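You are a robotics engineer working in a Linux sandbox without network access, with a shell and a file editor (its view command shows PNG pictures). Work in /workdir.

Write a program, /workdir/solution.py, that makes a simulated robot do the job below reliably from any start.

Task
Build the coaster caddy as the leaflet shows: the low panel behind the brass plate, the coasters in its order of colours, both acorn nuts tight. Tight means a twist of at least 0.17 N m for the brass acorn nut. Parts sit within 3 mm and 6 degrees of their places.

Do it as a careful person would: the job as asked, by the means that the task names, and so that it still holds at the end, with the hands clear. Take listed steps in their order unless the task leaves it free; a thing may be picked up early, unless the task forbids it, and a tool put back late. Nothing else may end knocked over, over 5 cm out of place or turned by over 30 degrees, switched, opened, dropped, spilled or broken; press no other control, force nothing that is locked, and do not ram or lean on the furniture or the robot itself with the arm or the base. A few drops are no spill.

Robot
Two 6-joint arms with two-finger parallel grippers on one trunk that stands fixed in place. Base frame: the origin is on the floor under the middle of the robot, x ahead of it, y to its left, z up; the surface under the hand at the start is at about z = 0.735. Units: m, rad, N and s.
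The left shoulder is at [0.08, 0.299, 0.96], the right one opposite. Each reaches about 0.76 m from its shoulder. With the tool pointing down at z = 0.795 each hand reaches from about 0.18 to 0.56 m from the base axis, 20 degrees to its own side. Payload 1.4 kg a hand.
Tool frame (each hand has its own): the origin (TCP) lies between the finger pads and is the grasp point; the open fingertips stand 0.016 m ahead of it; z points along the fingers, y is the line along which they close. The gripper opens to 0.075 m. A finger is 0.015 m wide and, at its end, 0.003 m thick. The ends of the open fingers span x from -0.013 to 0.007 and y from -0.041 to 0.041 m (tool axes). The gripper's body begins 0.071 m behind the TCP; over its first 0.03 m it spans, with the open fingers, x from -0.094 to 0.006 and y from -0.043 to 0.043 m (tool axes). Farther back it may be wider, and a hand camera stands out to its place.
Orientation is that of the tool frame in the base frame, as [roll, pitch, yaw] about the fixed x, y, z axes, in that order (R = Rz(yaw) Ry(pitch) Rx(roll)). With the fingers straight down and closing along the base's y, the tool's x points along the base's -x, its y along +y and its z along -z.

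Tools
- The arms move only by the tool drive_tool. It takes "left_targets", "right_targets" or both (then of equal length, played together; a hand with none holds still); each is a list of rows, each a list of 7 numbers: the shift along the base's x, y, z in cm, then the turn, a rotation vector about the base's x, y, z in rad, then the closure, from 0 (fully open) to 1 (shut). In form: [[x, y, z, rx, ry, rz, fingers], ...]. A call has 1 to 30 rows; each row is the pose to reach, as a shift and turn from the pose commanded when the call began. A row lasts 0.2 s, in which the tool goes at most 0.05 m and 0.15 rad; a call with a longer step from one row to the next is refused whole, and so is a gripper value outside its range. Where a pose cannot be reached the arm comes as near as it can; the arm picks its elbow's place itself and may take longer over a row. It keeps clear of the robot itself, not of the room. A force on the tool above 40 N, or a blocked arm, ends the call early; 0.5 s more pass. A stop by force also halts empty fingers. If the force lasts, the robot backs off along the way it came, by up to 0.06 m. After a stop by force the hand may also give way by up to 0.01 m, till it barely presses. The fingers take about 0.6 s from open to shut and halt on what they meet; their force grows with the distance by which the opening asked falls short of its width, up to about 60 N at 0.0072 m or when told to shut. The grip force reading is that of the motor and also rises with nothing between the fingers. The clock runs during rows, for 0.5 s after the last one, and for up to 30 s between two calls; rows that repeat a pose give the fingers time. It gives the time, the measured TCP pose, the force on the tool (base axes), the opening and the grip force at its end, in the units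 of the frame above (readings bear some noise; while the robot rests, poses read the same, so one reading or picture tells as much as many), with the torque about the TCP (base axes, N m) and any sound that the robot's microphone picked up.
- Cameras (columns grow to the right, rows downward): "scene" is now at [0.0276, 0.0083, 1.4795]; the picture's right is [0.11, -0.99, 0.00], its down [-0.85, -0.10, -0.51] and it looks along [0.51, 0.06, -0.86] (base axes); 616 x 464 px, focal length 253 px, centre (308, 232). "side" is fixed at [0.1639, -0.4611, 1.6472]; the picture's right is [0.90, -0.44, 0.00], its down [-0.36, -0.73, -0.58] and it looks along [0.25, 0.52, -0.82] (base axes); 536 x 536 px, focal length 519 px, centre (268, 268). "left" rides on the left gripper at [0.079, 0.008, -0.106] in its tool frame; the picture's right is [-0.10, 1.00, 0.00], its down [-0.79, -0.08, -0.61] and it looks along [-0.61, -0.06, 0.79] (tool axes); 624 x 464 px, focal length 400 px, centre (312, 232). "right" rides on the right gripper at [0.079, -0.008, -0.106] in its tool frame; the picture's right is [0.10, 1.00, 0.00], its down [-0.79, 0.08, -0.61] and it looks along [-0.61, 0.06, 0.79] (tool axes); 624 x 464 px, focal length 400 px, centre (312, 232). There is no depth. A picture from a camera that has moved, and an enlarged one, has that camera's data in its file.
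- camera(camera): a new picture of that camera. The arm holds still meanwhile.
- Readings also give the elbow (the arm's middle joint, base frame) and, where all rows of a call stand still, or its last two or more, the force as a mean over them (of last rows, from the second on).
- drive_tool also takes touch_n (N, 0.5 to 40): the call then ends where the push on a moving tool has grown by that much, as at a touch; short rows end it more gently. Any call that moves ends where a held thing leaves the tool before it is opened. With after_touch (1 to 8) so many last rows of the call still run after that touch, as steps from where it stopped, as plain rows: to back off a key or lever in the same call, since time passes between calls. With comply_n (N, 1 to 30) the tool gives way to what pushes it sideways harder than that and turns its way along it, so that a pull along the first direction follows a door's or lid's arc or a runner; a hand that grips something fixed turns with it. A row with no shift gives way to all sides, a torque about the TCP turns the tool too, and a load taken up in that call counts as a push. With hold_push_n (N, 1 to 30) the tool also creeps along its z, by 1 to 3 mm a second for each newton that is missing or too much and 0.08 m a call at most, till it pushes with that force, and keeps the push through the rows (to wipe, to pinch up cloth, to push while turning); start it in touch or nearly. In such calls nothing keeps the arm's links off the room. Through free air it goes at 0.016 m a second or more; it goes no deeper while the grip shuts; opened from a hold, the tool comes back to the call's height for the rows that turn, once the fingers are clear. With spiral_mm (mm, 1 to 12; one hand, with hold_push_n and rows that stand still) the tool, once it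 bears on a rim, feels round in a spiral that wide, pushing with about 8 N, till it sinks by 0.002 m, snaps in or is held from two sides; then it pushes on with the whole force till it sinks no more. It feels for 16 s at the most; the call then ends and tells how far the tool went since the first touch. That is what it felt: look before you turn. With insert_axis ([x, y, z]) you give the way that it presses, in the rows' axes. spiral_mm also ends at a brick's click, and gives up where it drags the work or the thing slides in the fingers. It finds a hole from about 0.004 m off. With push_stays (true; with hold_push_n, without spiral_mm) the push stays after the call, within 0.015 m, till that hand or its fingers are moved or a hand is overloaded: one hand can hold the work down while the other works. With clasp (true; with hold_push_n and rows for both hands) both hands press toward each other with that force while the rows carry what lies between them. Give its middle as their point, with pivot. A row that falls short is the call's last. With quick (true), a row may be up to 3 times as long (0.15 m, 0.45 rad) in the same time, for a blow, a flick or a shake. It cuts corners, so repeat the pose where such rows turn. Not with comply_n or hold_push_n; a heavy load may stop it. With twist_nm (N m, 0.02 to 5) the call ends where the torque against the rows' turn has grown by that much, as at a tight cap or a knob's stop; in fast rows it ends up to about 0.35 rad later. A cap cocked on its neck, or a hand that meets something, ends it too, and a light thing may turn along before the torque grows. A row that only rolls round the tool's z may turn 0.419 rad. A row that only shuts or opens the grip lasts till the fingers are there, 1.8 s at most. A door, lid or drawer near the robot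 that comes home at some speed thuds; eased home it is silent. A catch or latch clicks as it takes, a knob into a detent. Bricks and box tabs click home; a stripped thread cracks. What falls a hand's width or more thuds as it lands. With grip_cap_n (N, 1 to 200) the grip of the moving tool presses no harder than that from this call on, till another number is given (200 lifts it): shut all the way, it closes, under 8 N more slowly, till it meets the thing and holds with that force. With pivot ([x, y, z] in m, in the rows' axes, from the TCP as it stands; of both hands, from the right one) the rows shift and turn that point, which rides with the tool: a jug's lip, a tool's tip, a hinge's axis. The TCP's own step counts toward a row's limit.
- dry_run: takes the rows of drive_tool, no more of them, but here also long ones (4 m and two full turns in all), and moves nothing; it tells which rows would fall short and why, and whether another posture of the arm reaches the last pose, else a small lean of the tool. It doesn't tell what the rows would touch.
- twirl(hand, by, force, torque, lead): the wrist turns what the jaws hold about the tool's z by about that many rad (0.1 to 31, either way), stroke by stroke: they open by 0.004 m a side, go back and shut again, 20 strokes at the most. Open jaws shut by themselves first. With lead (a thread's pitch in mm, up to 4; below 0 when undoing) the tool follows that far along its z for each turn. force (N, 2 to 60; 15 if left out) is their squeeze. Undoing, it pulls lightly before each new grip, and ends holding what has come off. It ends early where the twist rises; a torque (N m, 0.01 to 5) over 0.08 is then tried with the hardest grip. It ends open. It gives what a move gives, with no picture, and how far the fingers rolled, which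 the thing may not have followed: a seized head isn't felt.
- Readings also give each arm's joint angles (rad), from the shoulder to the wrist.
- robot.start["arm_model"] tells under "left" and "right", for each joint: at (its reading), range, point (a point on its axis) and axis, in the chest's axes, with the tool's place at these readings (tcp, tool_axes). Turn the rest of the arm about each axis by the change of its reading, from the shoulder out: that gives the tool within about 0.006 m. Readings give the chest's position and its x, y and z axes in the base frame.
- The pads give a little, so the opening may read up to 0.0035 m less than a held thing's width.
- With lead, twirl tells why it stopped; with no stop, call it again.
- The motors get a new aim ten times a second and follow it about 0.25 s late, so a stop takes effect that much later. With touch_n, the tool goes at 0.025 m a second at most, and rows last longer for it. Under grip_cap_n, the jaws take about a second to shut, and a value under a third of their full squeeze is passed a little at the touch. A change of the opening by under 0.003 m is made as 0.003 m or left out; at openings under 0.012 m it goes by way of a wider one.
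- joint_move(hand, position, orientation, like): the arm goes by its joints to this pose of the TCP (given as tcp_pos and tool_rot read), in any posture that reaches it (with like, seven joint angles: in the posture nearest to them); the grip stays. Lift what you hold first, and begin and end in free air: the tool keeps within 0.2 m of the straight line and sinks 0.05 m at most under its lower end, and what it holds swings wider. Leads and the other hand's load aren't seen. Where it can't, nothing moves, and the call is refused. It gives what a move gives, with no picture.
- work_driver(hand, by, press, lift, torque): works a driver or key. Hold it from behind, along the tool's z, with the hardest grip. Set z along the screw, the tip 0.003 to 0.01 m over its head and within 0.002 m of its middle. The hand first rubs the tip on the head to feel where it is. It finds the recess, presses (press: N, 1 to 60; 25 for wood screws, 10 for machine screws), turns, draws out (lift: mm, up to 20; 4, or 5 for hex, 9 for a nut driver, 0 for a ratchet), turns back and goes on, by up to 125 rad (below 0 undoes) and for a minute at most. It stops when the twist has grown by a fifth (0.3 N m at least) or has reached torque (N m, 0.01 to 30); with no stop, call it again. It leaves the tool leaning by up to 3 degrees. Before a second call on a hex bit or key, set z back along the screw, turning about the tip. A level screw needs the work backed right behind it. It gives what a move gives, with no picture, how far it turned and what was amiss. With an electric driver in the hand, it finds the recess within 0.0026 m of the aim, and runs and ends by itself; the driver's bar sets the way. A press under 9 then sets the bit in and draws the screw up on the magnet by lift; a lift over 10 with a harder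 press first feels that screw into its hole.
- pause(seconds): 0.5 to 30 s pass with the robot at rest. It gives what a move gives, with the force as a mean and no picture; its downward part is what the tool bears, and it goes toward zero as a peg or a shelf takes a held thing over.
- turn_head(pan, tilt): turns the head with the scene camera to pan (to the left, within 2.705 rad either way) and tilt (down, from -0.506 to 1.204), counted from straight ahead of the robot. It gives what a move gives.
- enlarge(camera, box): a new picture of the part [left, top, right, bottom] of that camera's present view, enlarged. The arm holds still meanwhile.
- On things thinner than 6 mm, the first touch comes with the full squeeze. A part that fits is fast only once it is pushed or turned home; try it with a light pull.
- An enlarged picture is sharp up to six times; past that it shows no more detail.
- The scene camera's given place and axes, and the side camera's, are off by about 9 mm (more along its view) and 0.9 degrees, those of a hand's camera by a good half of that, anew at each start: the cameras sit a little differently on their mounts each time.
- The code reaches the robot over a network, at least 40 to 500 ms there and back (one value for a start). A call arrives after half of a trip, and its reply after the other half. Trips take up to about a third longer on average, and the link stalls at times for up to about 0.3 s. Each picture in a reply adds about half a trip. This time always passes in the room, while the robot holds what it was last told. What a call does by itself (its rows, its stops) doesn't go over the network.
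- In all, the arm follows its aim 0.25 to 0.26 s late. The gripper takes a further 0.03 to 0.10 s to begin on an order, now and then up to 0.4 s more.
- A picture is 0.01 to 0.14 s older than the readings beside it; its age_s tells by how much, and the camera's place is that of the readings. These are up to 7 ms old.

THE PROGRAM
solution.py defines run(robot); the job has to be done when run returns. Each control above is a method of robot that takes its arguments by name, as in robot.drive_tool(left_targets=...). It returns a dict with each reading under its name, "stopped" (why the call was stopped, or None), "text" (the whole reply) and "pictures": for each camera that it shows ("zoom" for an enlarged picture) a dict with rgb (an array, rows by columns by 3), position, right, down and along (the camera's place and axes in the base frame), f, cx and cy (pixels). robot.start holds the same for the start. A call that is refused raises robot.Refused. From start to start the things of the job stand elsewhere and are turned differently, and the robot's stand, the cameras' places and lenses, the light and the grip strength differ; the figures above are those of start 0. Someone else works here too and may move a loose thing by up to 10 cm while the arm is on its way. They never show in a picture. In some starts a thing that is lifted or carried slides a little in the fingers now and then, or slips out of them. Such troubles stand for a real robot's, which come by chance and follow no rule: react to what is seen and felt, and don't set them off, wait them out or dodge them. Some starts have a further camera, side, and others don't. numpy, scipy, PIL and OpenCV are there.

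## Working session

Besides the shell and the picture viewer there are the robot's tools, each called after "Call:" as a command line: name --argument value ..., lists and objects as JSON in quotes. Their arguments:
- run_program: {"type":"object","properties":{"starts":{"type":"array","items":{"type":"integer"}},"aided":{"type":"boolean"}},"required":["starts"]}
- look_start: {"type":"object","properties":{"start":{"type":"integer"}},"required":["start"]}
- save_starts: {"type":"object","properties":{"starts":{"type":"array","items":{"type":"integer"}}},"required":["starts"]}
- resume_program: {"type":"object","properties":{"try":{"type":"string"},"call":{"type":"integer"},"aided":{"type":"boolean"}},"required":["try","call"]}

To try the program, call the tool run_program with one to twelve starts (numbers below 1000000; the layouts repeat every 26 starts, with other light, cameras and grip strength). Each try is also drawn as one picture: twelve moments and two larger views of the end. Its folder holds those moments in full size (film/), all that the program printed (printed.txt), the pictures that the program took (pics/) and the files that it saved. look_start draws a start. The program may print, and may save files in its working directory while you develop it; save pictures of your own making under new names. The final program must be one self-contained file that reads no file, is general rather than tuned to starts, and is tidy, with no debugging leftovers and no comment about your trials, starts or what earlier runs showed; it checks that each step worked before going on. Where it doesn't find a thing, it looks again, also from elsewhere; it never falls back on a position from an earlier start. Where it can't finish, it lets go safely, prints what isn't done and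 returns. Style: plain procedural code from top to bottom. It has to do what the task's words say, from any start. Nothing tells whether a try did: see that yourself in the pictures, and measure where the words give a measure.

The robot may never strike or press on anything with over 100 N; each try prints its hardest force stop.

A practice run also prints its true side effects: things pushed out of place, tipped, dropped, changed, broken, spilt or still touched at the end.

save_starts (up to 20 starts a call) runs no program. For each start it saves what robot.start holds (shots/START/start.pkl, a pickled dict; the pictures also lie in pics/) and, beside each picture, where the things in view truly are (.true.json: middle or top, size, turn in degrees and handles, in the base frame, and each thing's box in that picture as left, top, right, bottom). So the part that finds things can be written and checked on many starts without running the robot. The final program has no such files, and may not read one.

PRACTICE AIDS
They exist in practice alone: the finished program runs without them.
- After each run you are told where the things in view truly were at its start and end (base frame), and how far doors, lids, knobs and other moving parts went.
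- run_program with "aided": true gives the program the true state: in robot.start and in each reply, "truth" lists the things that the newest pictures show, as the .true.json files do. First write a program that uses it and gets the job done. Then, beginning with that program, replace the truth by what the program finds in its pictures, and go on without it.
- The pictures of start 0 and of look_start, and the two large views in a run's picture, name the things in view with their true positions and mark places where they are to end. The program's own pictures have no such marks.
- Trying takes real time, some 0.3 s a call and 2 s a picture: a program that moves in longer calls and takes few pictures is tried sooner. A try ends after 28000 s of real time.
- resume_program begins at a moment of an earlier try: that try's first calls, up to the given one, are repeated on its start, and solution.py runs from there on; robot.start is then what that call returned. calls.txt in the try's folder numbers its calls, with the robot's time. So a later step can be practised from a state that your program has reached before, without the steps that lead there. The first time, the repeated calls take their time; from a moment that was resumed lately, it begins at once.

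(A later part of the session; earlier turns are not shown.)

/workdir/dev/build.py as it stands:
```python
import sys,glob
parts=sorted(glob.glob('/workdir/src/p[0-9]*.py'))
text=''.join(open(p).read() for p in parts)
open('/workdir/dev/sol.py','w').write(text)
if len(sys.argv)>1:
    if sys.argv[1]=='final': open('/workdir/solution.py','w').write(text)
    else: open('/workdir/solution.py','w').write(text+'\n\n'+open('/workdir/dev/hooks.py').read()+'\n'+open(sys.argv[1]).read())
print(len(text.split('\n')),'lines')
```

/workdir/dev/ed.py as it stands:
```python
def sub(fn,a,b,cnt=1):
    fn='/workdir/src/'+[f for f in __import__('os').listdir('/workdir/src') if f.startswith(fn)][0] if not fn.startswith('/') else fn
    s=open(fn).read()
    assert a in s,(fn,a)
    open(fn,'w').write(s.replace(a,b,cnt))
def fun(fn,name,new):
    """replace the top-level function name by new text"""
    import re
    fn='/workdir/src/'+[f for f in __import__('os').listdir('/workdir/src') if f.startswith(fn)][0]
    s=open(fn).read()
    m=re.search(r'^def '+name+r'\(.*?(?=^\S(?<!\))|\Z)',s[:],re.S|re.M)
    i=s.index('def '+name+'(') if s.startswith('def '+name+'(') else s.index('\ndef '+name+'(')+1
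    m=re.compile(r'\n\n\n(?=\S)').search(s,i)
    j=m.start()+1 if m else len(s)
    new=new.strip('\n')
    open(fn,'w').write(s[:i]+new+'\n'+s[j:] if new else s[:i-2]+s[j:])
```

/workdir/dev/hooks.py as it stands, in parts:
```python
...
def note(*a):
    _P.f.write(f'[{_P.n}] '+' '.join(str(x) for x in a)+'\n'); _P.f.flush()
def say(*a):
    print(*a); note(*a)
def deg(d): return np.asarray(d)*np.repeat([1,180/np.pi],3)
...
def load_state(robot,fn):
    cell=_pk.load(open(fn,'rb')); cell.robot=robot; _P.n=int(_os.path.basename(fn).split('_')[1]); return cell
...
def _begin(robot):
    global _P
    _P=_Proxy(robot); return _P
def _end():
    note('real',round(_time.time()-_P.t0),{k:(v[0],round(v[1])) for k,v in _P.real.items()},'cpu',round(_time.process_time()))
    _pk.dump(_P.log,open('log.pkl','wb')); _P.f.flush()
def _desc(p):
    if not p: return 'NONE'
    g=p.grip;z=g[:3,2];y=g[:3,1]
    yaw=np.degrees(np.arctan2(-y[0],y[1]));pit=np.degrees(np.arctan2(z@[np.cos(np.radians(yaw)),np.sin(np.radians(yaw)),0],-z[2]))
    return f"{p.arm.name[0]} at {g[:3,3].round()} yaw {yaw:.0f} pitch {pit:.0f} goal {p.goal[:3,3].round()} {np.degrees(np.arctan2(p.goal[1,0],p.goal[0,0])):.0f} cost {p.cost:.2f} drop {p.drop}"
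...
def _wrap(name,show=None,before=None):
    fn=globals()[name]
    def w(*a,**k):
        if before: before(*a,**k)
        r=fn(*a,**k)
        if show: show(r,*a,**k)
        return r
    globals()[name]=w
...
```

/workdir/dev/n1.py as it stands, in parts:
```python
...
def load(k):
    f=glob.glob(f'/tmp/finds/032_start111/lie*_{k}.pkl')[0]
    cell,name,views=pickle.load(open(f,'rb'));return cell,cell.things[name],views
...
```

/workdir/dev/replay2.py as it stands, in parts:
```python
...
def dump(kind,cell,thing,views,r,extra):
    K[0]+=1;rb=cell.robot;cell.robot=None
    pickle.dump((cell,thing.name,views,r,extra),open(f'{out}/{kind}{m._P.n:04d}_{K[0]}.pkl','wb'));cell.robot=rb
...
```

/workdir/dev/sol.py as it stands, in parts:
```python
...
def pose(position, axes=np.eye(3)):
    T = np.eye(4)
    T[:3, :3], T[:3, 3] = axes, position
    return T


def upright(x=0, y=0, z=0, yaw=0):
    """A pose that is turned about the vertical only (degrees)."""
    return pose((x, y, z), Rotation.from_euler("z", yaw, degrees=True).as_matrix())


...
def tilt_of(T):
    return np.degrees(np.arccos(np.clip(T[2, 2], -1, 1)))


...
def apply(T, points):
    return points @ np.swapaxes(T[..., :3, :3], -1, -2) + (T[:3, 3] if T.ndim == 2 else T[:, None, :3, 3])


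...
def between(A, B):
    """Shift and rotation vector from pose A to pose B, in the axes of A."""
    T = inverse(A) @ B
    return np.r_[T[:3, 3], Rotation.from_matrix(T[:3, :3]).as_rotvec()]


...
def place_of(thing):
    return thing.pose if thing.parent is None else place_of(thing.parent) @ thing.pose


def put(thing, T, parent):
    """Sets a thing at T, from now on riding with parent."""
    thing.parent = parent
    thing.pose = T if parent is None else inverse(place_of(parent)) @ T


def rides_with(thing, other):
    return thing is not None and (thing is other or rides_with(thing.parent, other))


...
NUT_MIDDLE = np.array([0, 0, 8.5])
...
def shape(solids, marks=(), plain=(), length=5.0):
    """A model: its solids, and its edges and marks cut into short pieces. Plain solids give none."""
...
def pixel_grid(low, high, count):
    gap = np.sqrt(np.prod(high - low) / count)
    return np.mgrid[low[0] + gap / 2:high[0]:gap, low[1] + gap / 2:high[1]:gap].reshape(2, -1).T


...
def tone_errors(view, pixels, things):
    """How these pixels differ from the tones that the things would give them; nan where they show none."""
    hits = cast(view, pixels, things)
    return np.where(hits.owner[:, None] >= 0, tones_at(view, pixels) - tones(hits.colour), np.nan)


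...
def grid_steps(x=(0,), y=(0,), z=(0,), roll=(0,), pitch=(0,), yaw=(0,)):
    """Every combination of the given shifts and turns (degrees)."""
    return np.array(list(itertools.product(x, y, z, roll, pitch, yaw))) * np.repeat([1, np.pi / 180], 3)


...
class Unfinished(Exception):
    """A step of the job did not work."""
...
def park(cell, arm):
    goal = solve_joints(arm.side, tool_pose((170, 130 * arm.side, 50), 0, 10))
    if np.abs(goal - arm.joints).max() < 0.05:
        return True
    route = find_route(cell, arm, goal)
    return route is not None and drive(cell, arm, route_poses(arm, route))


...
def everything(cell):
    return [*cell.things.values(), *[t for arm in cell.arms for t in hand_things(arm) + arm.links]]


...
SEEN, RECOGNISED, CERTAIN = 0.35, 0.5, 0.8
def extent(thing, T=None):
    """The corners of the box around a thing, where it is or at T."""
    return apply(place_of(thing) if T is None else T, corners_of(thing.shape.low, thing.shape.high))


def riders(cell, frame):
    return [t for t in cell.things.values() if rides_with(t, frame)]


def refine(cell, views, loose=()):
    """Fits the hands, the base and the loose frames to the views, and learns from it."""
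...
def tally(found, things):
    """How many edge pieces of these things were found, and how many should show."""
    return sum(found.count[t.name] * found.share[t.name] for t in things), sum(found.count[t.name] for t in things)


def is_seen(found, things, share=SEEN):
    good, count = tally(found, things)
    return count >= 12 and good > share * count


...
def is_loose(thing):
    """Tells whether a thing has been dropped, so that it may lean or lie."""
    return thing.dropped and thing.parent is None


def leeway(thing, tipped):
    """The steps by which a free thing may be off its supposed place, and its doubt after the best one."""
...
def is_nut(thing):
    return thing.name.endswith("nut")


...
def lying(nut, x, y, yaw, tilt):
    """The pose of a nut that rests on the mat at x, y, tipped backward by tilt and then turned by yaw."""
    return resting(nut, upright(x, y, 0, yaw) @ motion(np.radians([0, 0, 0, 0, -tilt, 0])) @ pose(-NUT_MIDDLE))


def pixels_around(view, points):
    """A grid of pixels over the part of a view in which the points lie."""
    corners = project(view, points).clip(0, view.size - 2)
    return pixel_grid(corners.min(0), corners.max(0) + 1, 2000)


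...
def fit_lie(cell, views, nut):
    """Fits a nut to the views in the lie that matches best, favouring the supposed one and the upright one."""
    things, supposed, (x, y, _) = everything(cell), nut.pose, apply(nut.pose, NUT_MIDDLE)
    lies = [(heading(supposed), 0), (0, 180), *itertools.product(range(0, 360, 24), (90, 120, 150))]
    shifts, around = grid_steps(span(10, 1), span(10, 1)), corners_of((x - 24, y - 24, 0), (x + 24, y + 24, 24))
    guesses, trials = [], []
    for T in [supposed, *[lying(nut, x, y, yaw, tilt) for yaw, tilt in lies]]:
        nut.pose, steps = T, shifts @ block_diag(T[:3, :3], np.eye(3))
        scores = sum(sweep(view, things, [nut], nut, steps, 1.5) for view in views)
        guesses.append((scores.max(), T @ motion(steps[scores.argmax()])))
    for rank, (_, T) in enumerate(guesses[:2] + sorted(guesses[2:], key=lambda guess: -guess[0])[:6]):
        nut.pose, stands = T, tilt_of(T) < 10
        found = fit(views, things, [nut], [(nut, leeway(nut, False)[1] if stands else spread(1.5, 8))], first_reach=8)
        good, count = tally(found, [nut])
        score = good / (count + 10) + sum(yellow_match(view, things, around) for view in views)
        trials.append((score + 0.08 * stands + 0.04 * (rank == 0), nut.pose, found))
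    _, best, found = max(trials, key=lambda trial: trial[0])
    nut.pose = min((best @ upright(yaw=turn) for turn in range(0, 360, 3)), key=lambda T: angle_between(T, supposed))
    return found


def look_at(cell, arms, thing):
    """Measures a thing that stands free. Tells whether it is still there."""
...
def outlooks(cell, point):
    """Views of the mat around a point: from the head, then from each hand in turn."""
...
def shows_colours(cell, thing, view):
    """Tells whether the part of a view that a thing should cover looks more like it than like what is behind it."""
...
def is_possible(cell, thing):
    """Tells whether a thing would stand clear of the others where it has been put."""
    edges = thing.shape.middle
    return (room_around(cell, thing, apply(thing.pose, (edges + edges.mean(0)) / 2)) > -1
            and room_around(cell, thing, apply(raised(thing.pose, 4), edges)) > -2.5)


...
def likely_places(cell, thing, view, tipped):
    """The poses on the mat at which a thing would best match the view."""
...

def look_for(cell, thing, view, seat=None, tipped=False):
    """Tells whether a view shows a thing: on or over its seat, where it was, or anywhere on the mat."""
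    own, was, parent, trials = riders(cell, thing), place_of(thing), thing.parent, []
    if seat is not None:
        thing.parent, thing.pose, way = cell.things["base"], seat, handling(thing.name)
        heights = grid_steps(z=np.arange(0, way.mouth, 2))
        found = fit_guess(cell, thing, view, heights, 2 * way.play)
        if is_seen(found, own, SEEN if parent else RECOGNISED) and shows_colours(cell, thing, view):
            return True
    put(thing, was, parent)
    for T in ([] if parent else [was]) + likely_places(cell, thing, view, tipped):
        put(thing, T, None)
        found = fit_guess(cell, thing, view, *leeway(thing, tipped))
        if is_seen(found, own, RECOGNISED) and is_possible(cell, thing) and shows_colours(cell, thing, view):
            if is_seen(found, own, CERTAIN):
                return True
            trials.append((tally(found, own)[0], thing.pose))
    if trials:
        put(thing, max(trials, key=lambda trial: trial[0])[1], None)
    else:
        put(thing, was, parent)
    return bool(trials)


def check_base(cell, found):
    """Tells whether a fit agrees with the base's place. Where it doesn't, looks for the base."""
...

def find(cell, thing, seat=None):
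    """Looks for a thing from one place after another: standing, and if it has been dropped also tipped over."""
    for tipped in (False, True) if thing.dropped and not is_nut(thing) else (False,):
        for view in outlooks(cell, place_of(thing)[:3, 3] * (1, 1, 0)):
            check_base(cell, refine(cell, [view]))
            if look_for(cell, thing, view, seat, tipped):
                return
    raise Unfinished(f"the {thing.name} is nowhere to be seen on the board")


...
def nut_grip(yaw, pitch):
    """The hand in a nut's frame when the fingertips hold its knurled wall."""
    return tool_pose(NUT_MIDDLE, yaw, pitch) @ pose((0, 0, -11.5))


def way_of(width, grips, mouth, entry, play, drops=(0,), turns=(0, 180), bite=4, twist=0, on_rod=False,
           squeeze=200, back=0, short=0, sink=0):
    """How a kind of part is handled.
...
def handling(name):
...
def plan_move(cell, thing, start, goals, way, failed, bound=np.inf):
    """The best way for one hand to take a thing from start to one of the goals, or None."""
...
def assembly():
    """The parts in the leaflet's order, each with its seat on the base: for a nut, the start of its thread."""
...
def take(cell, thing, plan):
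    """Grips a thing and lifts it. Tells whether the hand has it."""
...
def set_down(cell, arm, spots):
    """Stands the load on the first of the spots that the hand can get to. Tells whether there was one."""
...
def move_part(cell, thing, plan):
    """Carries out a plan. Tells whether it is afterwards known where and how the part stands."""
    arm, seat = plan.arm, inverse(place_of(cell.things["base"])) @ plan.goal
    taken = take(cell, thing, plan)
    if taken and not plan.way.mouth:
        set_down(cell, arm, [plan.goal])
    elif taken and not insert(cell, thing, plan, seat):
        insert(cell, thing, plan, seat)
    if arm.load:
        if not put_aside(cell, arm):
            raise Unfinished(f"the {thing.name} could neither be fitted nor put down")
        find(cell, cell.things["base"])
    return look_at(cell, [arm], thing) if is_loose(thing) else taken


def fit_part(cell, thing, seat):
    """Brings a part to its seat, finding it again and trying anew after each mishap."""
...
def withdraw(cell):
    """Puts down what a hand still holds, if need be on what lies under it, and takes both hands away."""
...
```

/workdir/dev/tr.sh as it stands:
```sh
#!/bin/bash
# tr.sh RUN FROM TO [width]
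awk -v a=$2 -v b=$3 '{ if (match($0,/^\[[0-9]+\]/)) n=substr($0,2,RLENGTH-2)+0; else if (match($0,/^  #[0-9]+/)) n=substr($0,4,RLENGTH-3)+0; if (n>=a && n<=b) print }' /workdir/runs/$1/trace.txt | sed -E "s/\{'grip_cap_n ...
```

```bash
cd /workdir; dev/tr.sh 033_start101 236 420 140 | grep -vE "LOOK_FOR.*False|-> err" | grep -E "PLAN|LOOK_FOR|TAKE|low panel" | head -50; ls runs/033_start101/o_02[5-9]* | tr '\n' ' '
```

```text
[238] SNAP low panel [-50.49 -0. 28.92 0.03 0.02 -0.01]
[238] SNAP low panel [-125.92 28.09 -0.24 0.01 -9.28 0.16]
[238] SNAP low panel [-53.92 272.23 -0.12 -0.14 -6.76 0.13]
[238] SNAP low panel [-54.07 261.05 0.01 -0.07 -6.44 0.15]
[238] SNAP low panel [-53.96 240.15 -0.1 -0.14 -6.28 0.01]
[240] SNAP low panel [-125.68 25.65 -0.21 0.23 -9.24 0.54]
[240] SNAP low panel [-54.03 273.1 -0.01 -0. -6.56 0.2 ]
[242] SNAP low panel [-50.72 0.04 28.94 0.04 -0.01 -0.01]
[242] SNAP low panel [-89.73 -184.18 0.07 0.55 -8.94 1.31]
[242] SNAP low panel [-147.9 15. 0.02 0. 5.09 0.26]
[242] LOOK_FOR low panel True [-147.91 15. 0.02 0.01 5.19 0.26] None
[242] PLAN low panel r at [0. 0. 33.] yaw 90 pitch 20 goal [-51. -0. 10.] 0 cost 0.88 drop 6
[246] look board:117/0.91 base:130/0.85 low panel:178/0.27 rel base [-0.43 -0.28 0.2 ]
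[246] SNAP low panel [-143.82 27.68 4.5 -0.32 18.47 -0.02]
[246] look board:117/0.91 base:130/0.85 low panel:161/0.51 rel base [-0.4 -0.28 0.21]
[251] TAKE low panel False
[253] look board:77/0.95 base:173/0.73 low panel:160/0.51 rel base [-0.39 -0.2 0.17]
[253] PLAN low panel r at [0. 0. 33.] yaw 90 pitch 35 goal [-51. -0. 10.] 0 cost 0.91 drop 6
[256] look board:160/0.89 base:175/0.76 low panel:164/0.51 rel base [-0.44 -0.31 0.21]
[262] TAKE low panel False
[264] look board:156/0.86 base:173/0.75 low panel:162/0.51 rel base [-0.48 -0.28 0.23]
[264] PLAN low panel l at [0. 0. 33.] yaw -90 pitch 35 goal [-51. -0. 10.] 0 cost 0.95 drop 6
[268] look board:66/1.00 base:254/0.72 low panel:183/0.46 rel base [-0.43 -0.27 0.16]
[268] SNAP low panel [-154.19 31.64 11.47 0.1 35.84 0.27]
[268] look board:66/1.00 base:255/0.72 low panel:183/0.57 rel base [-0.42 -0.27 0.17]
[273] TAKE low panel False
[275] look board:89/1.00 base:216/0.69 low panel:183/0.52 rel base [-0.42 -0.23 0.17]
[275] PLAN low panel r at [0. -15. 33.] yaw 90 pitch 35 goal [-51. -0. 10.] 0 cost 1.28 drop 6
[280] look board:107/0.93 base:190/0.78 low panel:189/0.48 rel base [-0.46 -0.1 0.18]
[280] TAKE low panel False
[282] look board:107/0.92 base:190/0.78 low panel:190/0.48 rel base [-0.46 -0.11 0.17]
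[285] SNAP low panel [-53.23 274.02 -0.04 -0.06 -8.14 0.07]
[285] SNAP low panel [-53.79 260.66 0.04 -0.07 -7.02 0.04]
[285] SNAP low panel [-53.42 235.67 -0.22 0.03 -7.46 0.07]
[285] LOOK_FOR low panel True [-153.59 29.63 9.57 -0.39 37.7 -0.18] None
[285] PLAN low panel r at [0. 0. 33.] yaw 90 pitch 40 goal [-51. -0. 10.] 0 cost 2.16 drop 6
[288] look board:120/0.85 base:184/0.70 low panel:185/0.49 rel base [-0.5 -0.22 0.18]
[288] SNAP low panel [-158.33 32.89 21.54 -0.02 34.39 0.15]
[288] look board:136/0.87 base:184/0.67 low panel:181/0.71 rel base [-0.5 -0.24 0.18]
[293] TAKE low panel False
[295] look board:170/0.80 base:161/0.78 low panel:183/0.62 rel base [-0.48 -0.18 0.17]
[295] PLAN low panel r at [0. -15. 33.] yaw 90 pitch 25 goal [-51. -0. 10.] 0 cost 1.76 drop 6
[298] look board:55/0.98 base:172/0.81 low panel:190/0.64 rel base [-0.44 -0.14 0.19]
[303] TAKE low panel False
[305] look board:64/0.94 base:164/0.79 low panel:189/0.63 rel base [-0.41 -0.13 0.22]
[305] PLAN low panel l at [0. 15. 33.] yaw -90 pitch 25 goal [-51. -0. 10.] 0 cost 1.43 drop 6
[310] look board:56/1.00 base:228/0.70 low panel:189/0.51 rel base [-0.46 -0.21 0.16]
[310] SNAP low panel [-160.33 23.41 26.32 -0.15 33.62 0.09]
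[310] look board:55/1.00 base:228/0.69 low panel:193/0.62 rel base [-0.45 -0.2 0.17]
[316] TAKE low panel False
runs/033_start101/o_0253.jpg runs/033_start101/o_0256.jpg runs/033_start101/o_0264.jpg runs/033_start101/o_0268.jpg runs/033_start101/o_0275.jpg runs/033_start101/o_0280.jpg runs/033_start101/o_0282.jpg runs/033_start101/o_0285.jpg runs/033_start101/o_0288.jpg runs/033_start101/o_0295.jpg runs/033_start101/o_0298.jpg 
```

```bash
cd /workdir/dev; export OMP_NUM_THREADS=1; cat /tmp/r110.txt; ls /tmp/looks/032_start110 | wc -l; ls ../runs/033_start101/pics | grep png | sort -n | head -8 | tr '\n' ' '; cd /workdir/runs/033_start101; python3 -c "
import cv2,numpy as np
a=cv2.imread('o_0238.jpg');b=cv2.imread('o_0242.jpg');c=cv2.imread('o_0246.jpg')
cv2.imwrite('/tmp/v1.png',cv2.resize(np.vstack([np.hstack([a[:690,:920],b[:690,:920]]),c[:690,:1840]]),None,fx=.75,fy=.75))"; cd /workdir/dev; (timeout 570 python3 replay2.py 033_start101 > /tmp/r033.txt 2>&1 &) ; sleep 5; cat /tmp/r033.txt
```

```text
The right nut is down on the handle and took a twist of 0.33 N m.
The left nut is down on the handle and took a twist of 0.36 N m.
The caddy is built and both nuts are tight.
241
155_zoom.png 159_left.png 160_zoom.png 174_zoom.png 175_zoom.png 176_zoom.png 179_left.png 181_left.png 
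```

View /tmp/v1.png

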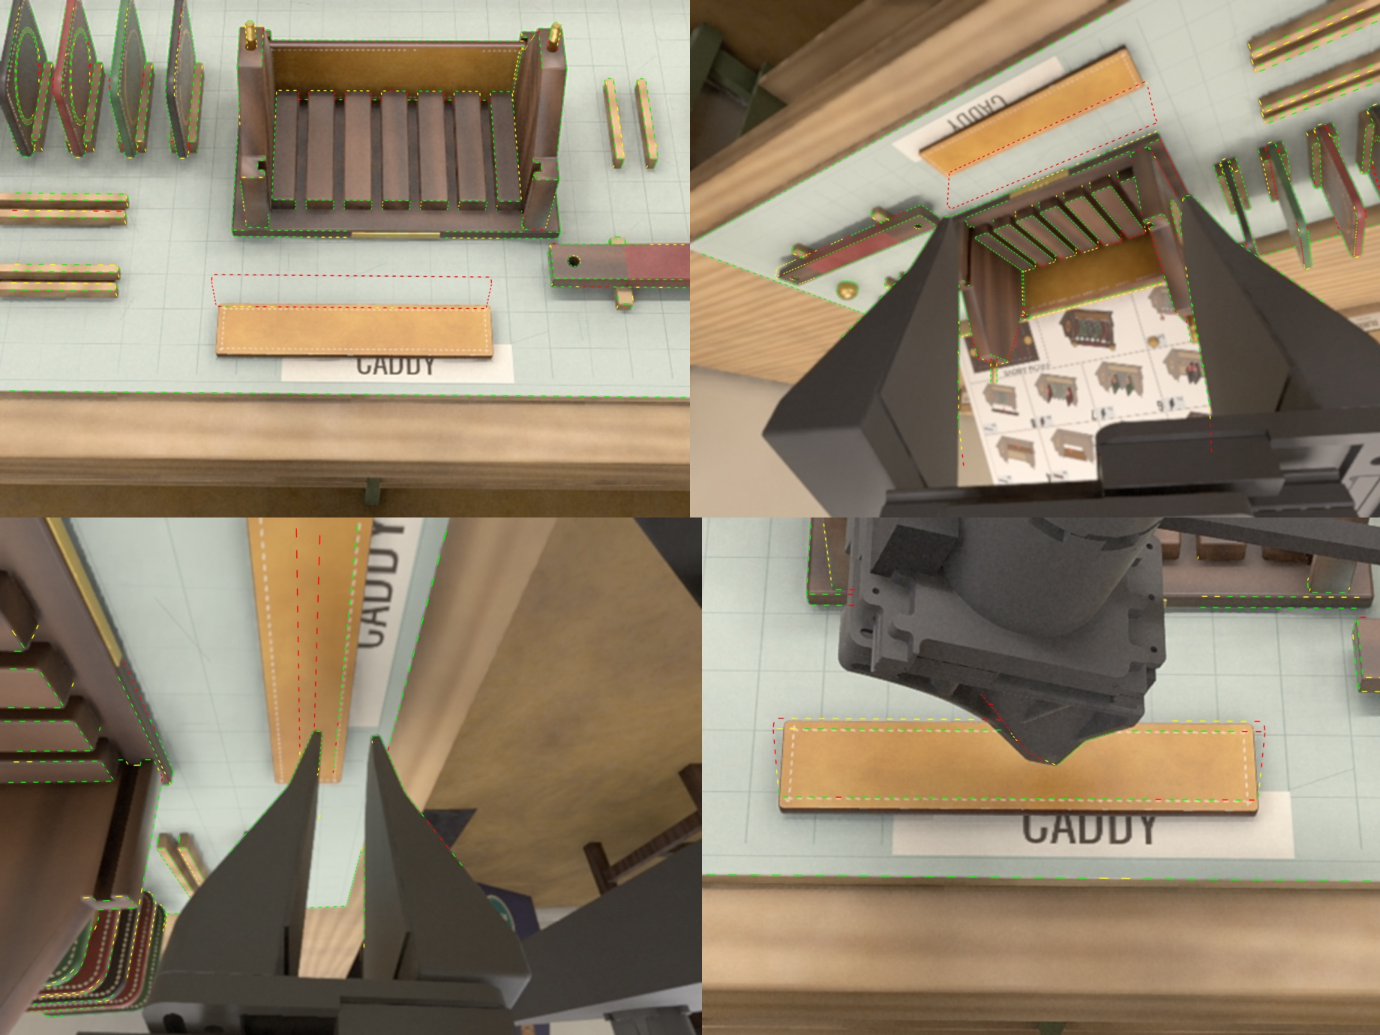

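```bash
cd /workdir/dev; export OMP_NUM_THREADS=1; python3 - <<'EOF'
from ed import *
fun('p5','look_for','''def guesses(cell, thing, view):
    """Where a thing may be, each with whether it is tipped: where it was, standing, and after a drop also fallen."""
    was, parent = place_of(thing), thing.parent
    if parent is None:
        yield was, thing.dropped and tilt_of(was) > 8 and not is_nut(thing)
    for tipped in (False, True) if thing.dropped and not is_nut(thing) else (False,):
        put(thing, was, parent)
        yield from ((T, tipped) for T in likely_places(cell, thing, view, tipped))


def look_for(cell, thing, view, seat=None):
    """Tells whether a view shows a thing: on or over its seat, where it was, or anywhere on the mat."""
    own, was, parent, trials = riders(cell, thing), place_of(thing), thing.parent, []
    if seat is not None:
        thing.parent, thing.pose, way = cell.things["base"], seat, handling(thing.name)
        found = fit_guess(cell, thing, view, grid_steps(z=np.arange(0, way.mouth, 2)), 2 * way.play)
        if is_seen(found, own, SEEN if parent else RECOGNISED) and shows_colours(cell, thing, view):
            return True
    put(thing, was, parent)
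    for T, tipped in guesses(cell, thing, view):
        put(thing, T, None)
        found = fit_guess(cell, thing, view, *leeway(thing, tipped))
        if is_seen(found, own, RECOGNISED) and is_possible(cell, thing) and shows_colours(cell, thing, view):
            if is_seen(found, own, CERTAIN):
                return True
            trials.append((tally(found, own)[0], thing.pose))
    if trials:
        put(thing, max(trials, key=lambda trial: trial[0])[1], None)
    else:
        put(thing, was, parent)
    return bool(trials)
''')
fun('p5','find','''def find(cell, thing, seat=None):
    """Looks for a thing from one place after another."""
    for view in outlooks(cell, place_of(thing)[:3, 3] * (1, 1, 0)):
        check_base(cell, refine(cell, [view]))
        if look_for(cell, thing, view, seat):
            return
    raise Unfinished(f"the {thing.name} is nowhere to be seen on the board")
''')
sub('p5','''    guesses, trials = [], []
''','''    swept, trials = [], []
''')
sub('p5','guesses.append((scores.max(), T @','swept.append((scores.max(), T @')
sub('p5','enumerate(guesses[:2] + sorted(guesses[2:], key=lambda guess: -guess[0])[:6])','enumerate(swept[:2] + sorted(swept[2:], key=lambda guess: -guess[0])[:6])')
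sub('p7','return look_at(cell, [arm], thing) if is_loose(thing) else taken','return taken and (not is_loose(thing) or look_at(cell, [arm], thing))')
EOF
python3 build.py; cat /tmp/r033.txt; ls /tmp/finds/033_start101 | grep before | tr '\n' ' '; cat > n6.py <<'EOF'
from n1 import *
import sol as S
fg=S.fit_guess;L=[]
def fit_guess(cell,thing,view,*a):
    f=fg(cell,thing,view,*a);g,c=tally(f,riders(cell,thing))
    if c>=12 and g>.5*c: L.append(f"{apply(place_of(thing),(thing.shape.low+thing.shape.high)/2).round().astype(int)}t{tilt_of(place_of(thing)):.0f} {g:.0f}/{c}{'' if thing.parent or is_possible(cell,thing) else 'X'}{'' if shows_colours(cell,thing,view) else 'C'}")
    return f
S.fit_guess=fit_guess
for k in sys.argv[2:]:
  for f in sorted(glob.glob(f'/tmp/finds/{sys.argv[1]}/before{int(k):04d}*.pkl'))[:1]:
    cell,name,views,_,extra=pickle.load(open(f,'rb'));th=cell.things[name];L.clear()
    t=time.time();r=look_for(cell,th,views[0],extra[0] if extra else None)
    print(k,name,f"{r} {apply(place_of(th),(th.shape.low+th.shape.high)/2).round(1)} tilt {tilt_of(place_of(th)):.1f} {getattr(th.parent,'name','')} {time.time()-t:.0f}s\n    ",' | '.join(L)[:700])
EOF
python3 n6.py 033_start101 141 238 240 242
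```

```text
2019 lines
before0141_2.pkl before0142_4.pkl before0143_6.pkl before0145_8.pkl before0147_10.pkl 141 tall panel True [-144.2   45.5    5.2] tilt 90.8  62s
     [-112  242   32]t4 55/75XC | [-112  293   32]t4 29/54C | [-112  273   32]t5 41/62C | [19 19 32]t0 31/45XC | [ 20 -29  32]t0 34/46XC | [-61  20  32]t0 34/67XC | [-144   46    5]t91 135/136
```

```bash
cd /workdir/dev; export OMP_NUM_THREADS=1; cat > n7.py <<'EOF'
from n1 import *
def ratio(cell, thing, view):
    things, pixels = everything(cell), pixels_around(view, extent(thing))
    light = np.nanmedian(tone_errors(view, pixel_grid(np.zeros(2), view.size - 1, 1000), things), axis=0)
    front, behind = [tone_errors(view, pixels, some) - light for some in (things, [t for t in things if not rides_with(t, thing)])]
    telling = np.linalg.norm(front - behind, axis=1) > 1
    against = np.linalg.norm(front[telling], axis=1) > np.linalg.norm(behind[telling], axis=1)
    return f"{against.sum()}/{len(against)}{'' if shows_colours(cell,thing,view) else '!!'}"
for f in sorted(glob.glob(f'/tmp/looks/{sys.argv[1]}/l*.pkl')):
    cell,views,loose,_,_=pickle.load(open(f,'rb'))
    ths=[t for t,_ in loose if t.shape is not None and t.parent is cell.things['base']]
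    if not ths or any(a.load for a in cell.arms) or len(views)==1 and len(ths)==1: continue
    refine(cell,views,loose)
    for t in ths: print(f[-8:-4],t.name,[ratio(cell,t,v) for v in views])
EOF
python3 n7.py 032_start110; ls /tmp/finds/033_start101 | grep before | tr '\n' ' '
```

```text
0072 right end ['37/470', '16/590', '26/471']
0167 left end ['8/301', '8/731', '28/320']
0215 tall panel ['127/165!!', '12/493', '259/1355']
0246 low panel ['43/76', '38/600', '319/1132']
0272 first black coaster ['66/473', '1/114', '0/0']
0298 second black coaster ['59/635', '0/39', '0/18']
0326 first green coaster ['38/488', '1/89', '21/128']
0351 second green coaster ['24/693', '0/80', '0/0']
0376 first burgundy coaster ['37/484', '4/126', '0/0']
0402 second burgundy coaster ['21/527', '0/1', '0/0']
0432 handle ['0/156', '15/277', '41/1291']
0457 right nut ['51/748', '46/445', '60/713']
0461 right nut ['10/702', '69/1019']
0600 left nut ['59/768', '52/879', '42/382']
0605 left nut ['32/522', '66/1106']
0705 right end ['4/353']
0705 left end ['7/300']
0705 low panel ['177/1352']
0705 first black coaster ['22/286']
0705 second black coaster ['0/314']
0705 first green coaster ['86/457']
0705 second green coaster ['56/626']
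0705 first burgundy coaster ['24/245']
0705 second burgundy coaster ['4/296']
0705 handle ['56/1092']
0705 right nut ['99/1009']
0705 left nut ['118/1094']
0706 first burgundy coaster ['24/233']
0706 second burgundy coaster ['0/0']
0707 first burgundy coaster ['0/0']
0707 second burgundy coaster ['4/286']
before0141_2.pkl before0142_4.pkl before0143_6.pkl before0145_8.pkl before0147_10.pkl before0149_12.pkl before0152_14.pkl before0154_16.pkl before0156_18.pkl before0158_20.pkl Traceback (most recent call last):
  File "/workdir/dev/n7.py", line 10, in <module>
    cell,views,loose,_,_=pickle.load(open(f,'rb'))
    ^^^^^^^^^^^^^^^^^^^^
ValueError: too many values to unpack (expected 5)
```

```bash
cd /workdir/dev; export OMP_NUM_THREADS=1; cat > e14.py <<'EOF'
DROPS={'right nut':[(-115,-40,0,0,85),(-110,20,0,90,165)],'left nut':[(-115,-40,0,0,85),(-100,40,0,135,90)]}
_wrap('look_at_load',lambda r,cell,arms,goal:note('LOAD',deg(between(np.eye(4),arms[0].grip.pose))))
_wrap('set_down',lambda r,*a:note('SET_DOWN',r))
def upset(cell,nut):
    way=handling(nut.name)
    for x,y,z,yaw,goal in DROPS[nut.name]:
        tilt,up=tilt_of(nut.pose),nut.pose[:3,2];plan=None
        for d in (range(0,360,45) if tilt<10 else [np.degrees(np.arctan2(-up[1],-up[0]))]):
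            start=lying(nut,*apply(nut.pose,NUT_MIDDLE)[:2],d,tilt)
            grips=[(nut_grip(w,p+s*tilt),0) for w,s in((0,-1),(180,1)) for p in range(-40,51,10)]
            for yaws in ([yaw],[yaw+45,yaw-45],range(0,360,45)):
                plan=plan or plan_move(cell,nut,start,[lying(nut,x,y,w,goal) for w in yaws],way_of(way.width,grips,0,(0,0,50),way.play),[])
        note('UPSET',_desc(plan))
        if plan and take(cell,nut,plan):
            nut.dropped=True;set_down(cell,plan.arm,[plan.goal]);look_at(cell,[plan.arm],nut)
    nut.dropped=True;put(nut,nut.home@upright(z=100) if False else upright(-60,-150),None);find(cell,nut,assembly()[nut.name])
def run(robot):
    robot=_begin(robot)
    _pk.dump(robot.start,open('start.pkl','wb'))
    cell=load_state(robot,'/workdir/runs/022_start101/state_0392_handle.pkl');seats=assembly()
    try:
        for name in ('right nut','left nut'):
            upset(cell,cell.things[name]);fit_part(cell,cell.things[name],seats[name])
        for arm in cell.arms: park(cell,arm)
    except Unfinished as e:
        say(e);withdraw(cell)
    except Exception: say(_tb.format_exc())
    _end()
EOF
sed -i 's/lambda r,cell,thing,\*a:note(.LOOK_FOR/lambda r,cell,thing,*a:note('"'"'LOOK_FOR/' hooks.py; python3 build.py e14.py; cat /tmp/r033.txt;  ls /tmp/finds/033_start101 | grep before | tr '\n' ' '; pgrep -af replay
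```

```text
2019 lines
before0141_2.pkl before0142_4.pkl before0143_6.pkl before0145_8.pkl before0147_10.pkl before0149_12.pkl before0152_14.pkl before0154_16.pkl before0156_18.pkl before0158_20.pkl before0238_25.pkl 5360 timeout 570 python3 replay2.py 033_start101
```

Call:
resume_program --try "022_start101" --call 392

```text
start 101: the program ran to its end; ended at 922 s after 64 calls; force stops 0; side effects: none; picture: runs/034_start101/film.png
truly, at the start (base frame, m): walnut caddy end middle [0.53, -0.213, 0.806], turned 90.0 degrees; walnut caddy end middle [0.53, -0.283, 0.806], turned 90.0 degrees; tall leather panel middle [0.455, 0.202, 0.776], turned -90.0 degrees; low leather panel middle [0.4, 0.202, 0.762], turned -90.0 degrees; small burgundy coaster middle [0.54, 0.181, 0.789], turned -90.0 degrees; small green coaster middle [0.54, 0.292, 0.789], turned -90.0 degrees; small black coaster middle [0.54, 0.107, 0.789], turned -90.0 degrees; small black coaster middle [0.54, 0.218, 0.789], turned -90.0 degrees; small green coaster middle [0.54, 0.144, 0.789], turned -90.0 degrees; small burgundy coaster middle [0.54, 0.255, 0.789], turned -90.0 degrees; caddy handle middle [0.41, -0.253, 0.76], turned -90.0 degrees; brass acorn nut middle [0.485, -0.353, 0.754], turned -90.0 degrees; brass acorn nut middle [0.542, -0.343, 0.754], turned -127.0 degrees; caddy base middle [0.5, -0.043, 0.822], turned -90.0 degrees; caddy project board middle [0.5, -0.043, 0.752], turned -90.0 degrees; brass letter y type middle [0.57, 0.438, 0.754], turned 87.0 degrees
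truly, at the end (base frame, m): walnut caddy end middle [0.5, 0.051, 0.816], turned -90.0 degrees; walnut caddy end middle [0.5, -0.137, 0.816], turned 90.0 degrees; tall leather panel middle [0.55, -0.044, 0.786], turned -90.0 degrees; low leather panel middle [0.45, -0.043, 0.772], turned -90.0 degrees; small burgundy coaster middle [0.499, -0.107, 0.799], turned -90.0 degrees; small green coaster middle [0.499, -0.004, 0.799], turned -90.0 degrees; small black coaster middle [0.499, -0.056, 0.799], turned -90.0 degrees; small black coaster middle [0.5, -0.03, 0.799], turned -90.0 degrees; small green coaster middle [0.5, -0.082, 0.799], turned -90.0 degrees; small burgundy coaster middle [0.499, 0.022, 0.799], turned -90.0 degrees; caddy handle middle [0.5, -0.043, 0.885], turned -90.0 degrees; brass acorn nut middle [0.5, -0.136, 0.907], turned -119.0 degrees; brass acorn nut middle [0.5, 0.051, 0.907], turned -76.0 degrees; brass letter y type middle [0.57, 0.438, 0.754], turned 87.0 degrees; brass letter h type middle [0.57, 0.378, 0.754], turned 0.0 degrees; brass star type middle [0.57, 0.497, 0.754], turned -86.0 degrees
```

```bash
cd /workdir; dev/tr.sh 034_start101 390 900 140 | grep -E "UPSET|PLAN|LOOK_FOR|TAKE|LIE|SET_D|FITTED|real" | head -50; cd dev; export OMP_NUM_THREADS=1; ls /tmp/finds/033_start101 | grep before | tr '\n' ' '; python3 n6.py 033_start101 238 242
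```

```text
[392] UPSET r at [7. 0. 17.] yaw -0 pitch -40 goal [-107. -40. 12.] 0 cost 6.99 drop 0
[398] TAKE right nut False
[398] UPSET NONE
[401] LIE [-15.27 -309.95 8.5 ] tilt 0 dir 74 28 0.96
[401] LOOK_FOR right nut True [-15.27 -309.95 0. 0. -0. -0.03] None
[401] PLAN right nut r at [-5. -2. 19.] yaw 20 pitch 25 goal [-0. -93. 153.] 0 cost 0.69 drop 0
[404] LIE [-15.18 -310.04 8.46] tilt 0 dir -156 51 0.9
[409] TAKE right nut True
[426] FITTED right nut 0.44
[426] UPSET NONE
[426] UPSET NONE
[429] LIE [41.76 -299.92 8.5 ] tilt 0 dir 17 28 0.96
[429] LOOK_FOR left nut True [41.76 -299.92 -0. 0. -0. 0.14] None
[429] PLAN left nut r at [-5. 4. 18.] yaw -40 pitch 35 goal [-1. 94. 153.] 80 cost 1.02 drop 0
[432] LIE [41.92 -299.95 8.5 ] tilt 0 dir 146 51 0.9
[436] TAKE left nut True
[453] FITTED left nut 0.63
[456] real 247 {'drive_tool': (38, 193), 'camera': (15, 18), 'enlarge': (11, 13)} cpu 22
before0141_2.pkl before0142_4.pkl before0143_6.pkl before0145_8.pkl before0147_10.pkl before0149_12.pkl before0152_14.pkl before0154_16.pkl before0156_18.pkl before0158_20.pkl before0238_25.pkl before0239_27.pkl before0240_29.pkl before0242_31.pkl before0285_41.pkl 238 low panel True [-133.6   27.8    4.8] tilt 91.3  61s
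     [-51   0  54]t0 30/44C | [-56 273  18]t7 35/47XC | [-110  273   18]t2 34/44XC | [-56 261  18]t7 32/53XC | [-110  251   18]t2 28/52XC | [-56 240  18]t7 31/61XC | [-138   28   13]t45 86/124 | [-135   28   10]t57 81/123 | [-143   21   25]t40 87/124 | [-143   38   25]t39 81/124 | [-134   28    5]t91 122/124
242 low panel True [-132.7   28.6    2.9] tilt 89.2  90s
     [-52   0  47]t0 32/53C | [ -95 -196   18]t0 37/73XC | [ -92 -185   18]t9 40/58XC | [-146   15   18]t5 62/96 | [-133   29    3]t89 123/124
```

```bash
cd /workdir; ls; wc -l src/*.py; cd dev; cat build.py; python3 build.py; python3 lint.py
```

```text
dev
old
pics
runs
shots
solution.py
src
start0
summ.py
summ2.py
   288 src/p1_shapes.py
   265 src/p2_vision.py
   220 src/p3_arms.py
   280 src/p4_moves.py
   346 src/p5_looking.py
   199 src/p6_planning.py
   282 src/p7_handling.py
   138 src/p8_job.py
  2018 total
import sys,glob
parts=sorted(glob.glob('/workdir/src/p[0-9]*.py'))
text=''.join(open(p).read() for p in parts)
open('/workdir/dev/sol.py','w').write(text)
if len(sys.argv)>1:
    if sys.argv[1]=='final': open('/workdir/solution.py','w').write(text)
    else: open('/workdir/solution.py','w').write(text+'\n\n'+open('/workdir/dev/hooks.py').read()+'\n'+open(sys.argv[1]).read())
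print(len(text.split('\n')),'lines')
2019 lines
unused top ['run']
fields never read set()
long lines []
```

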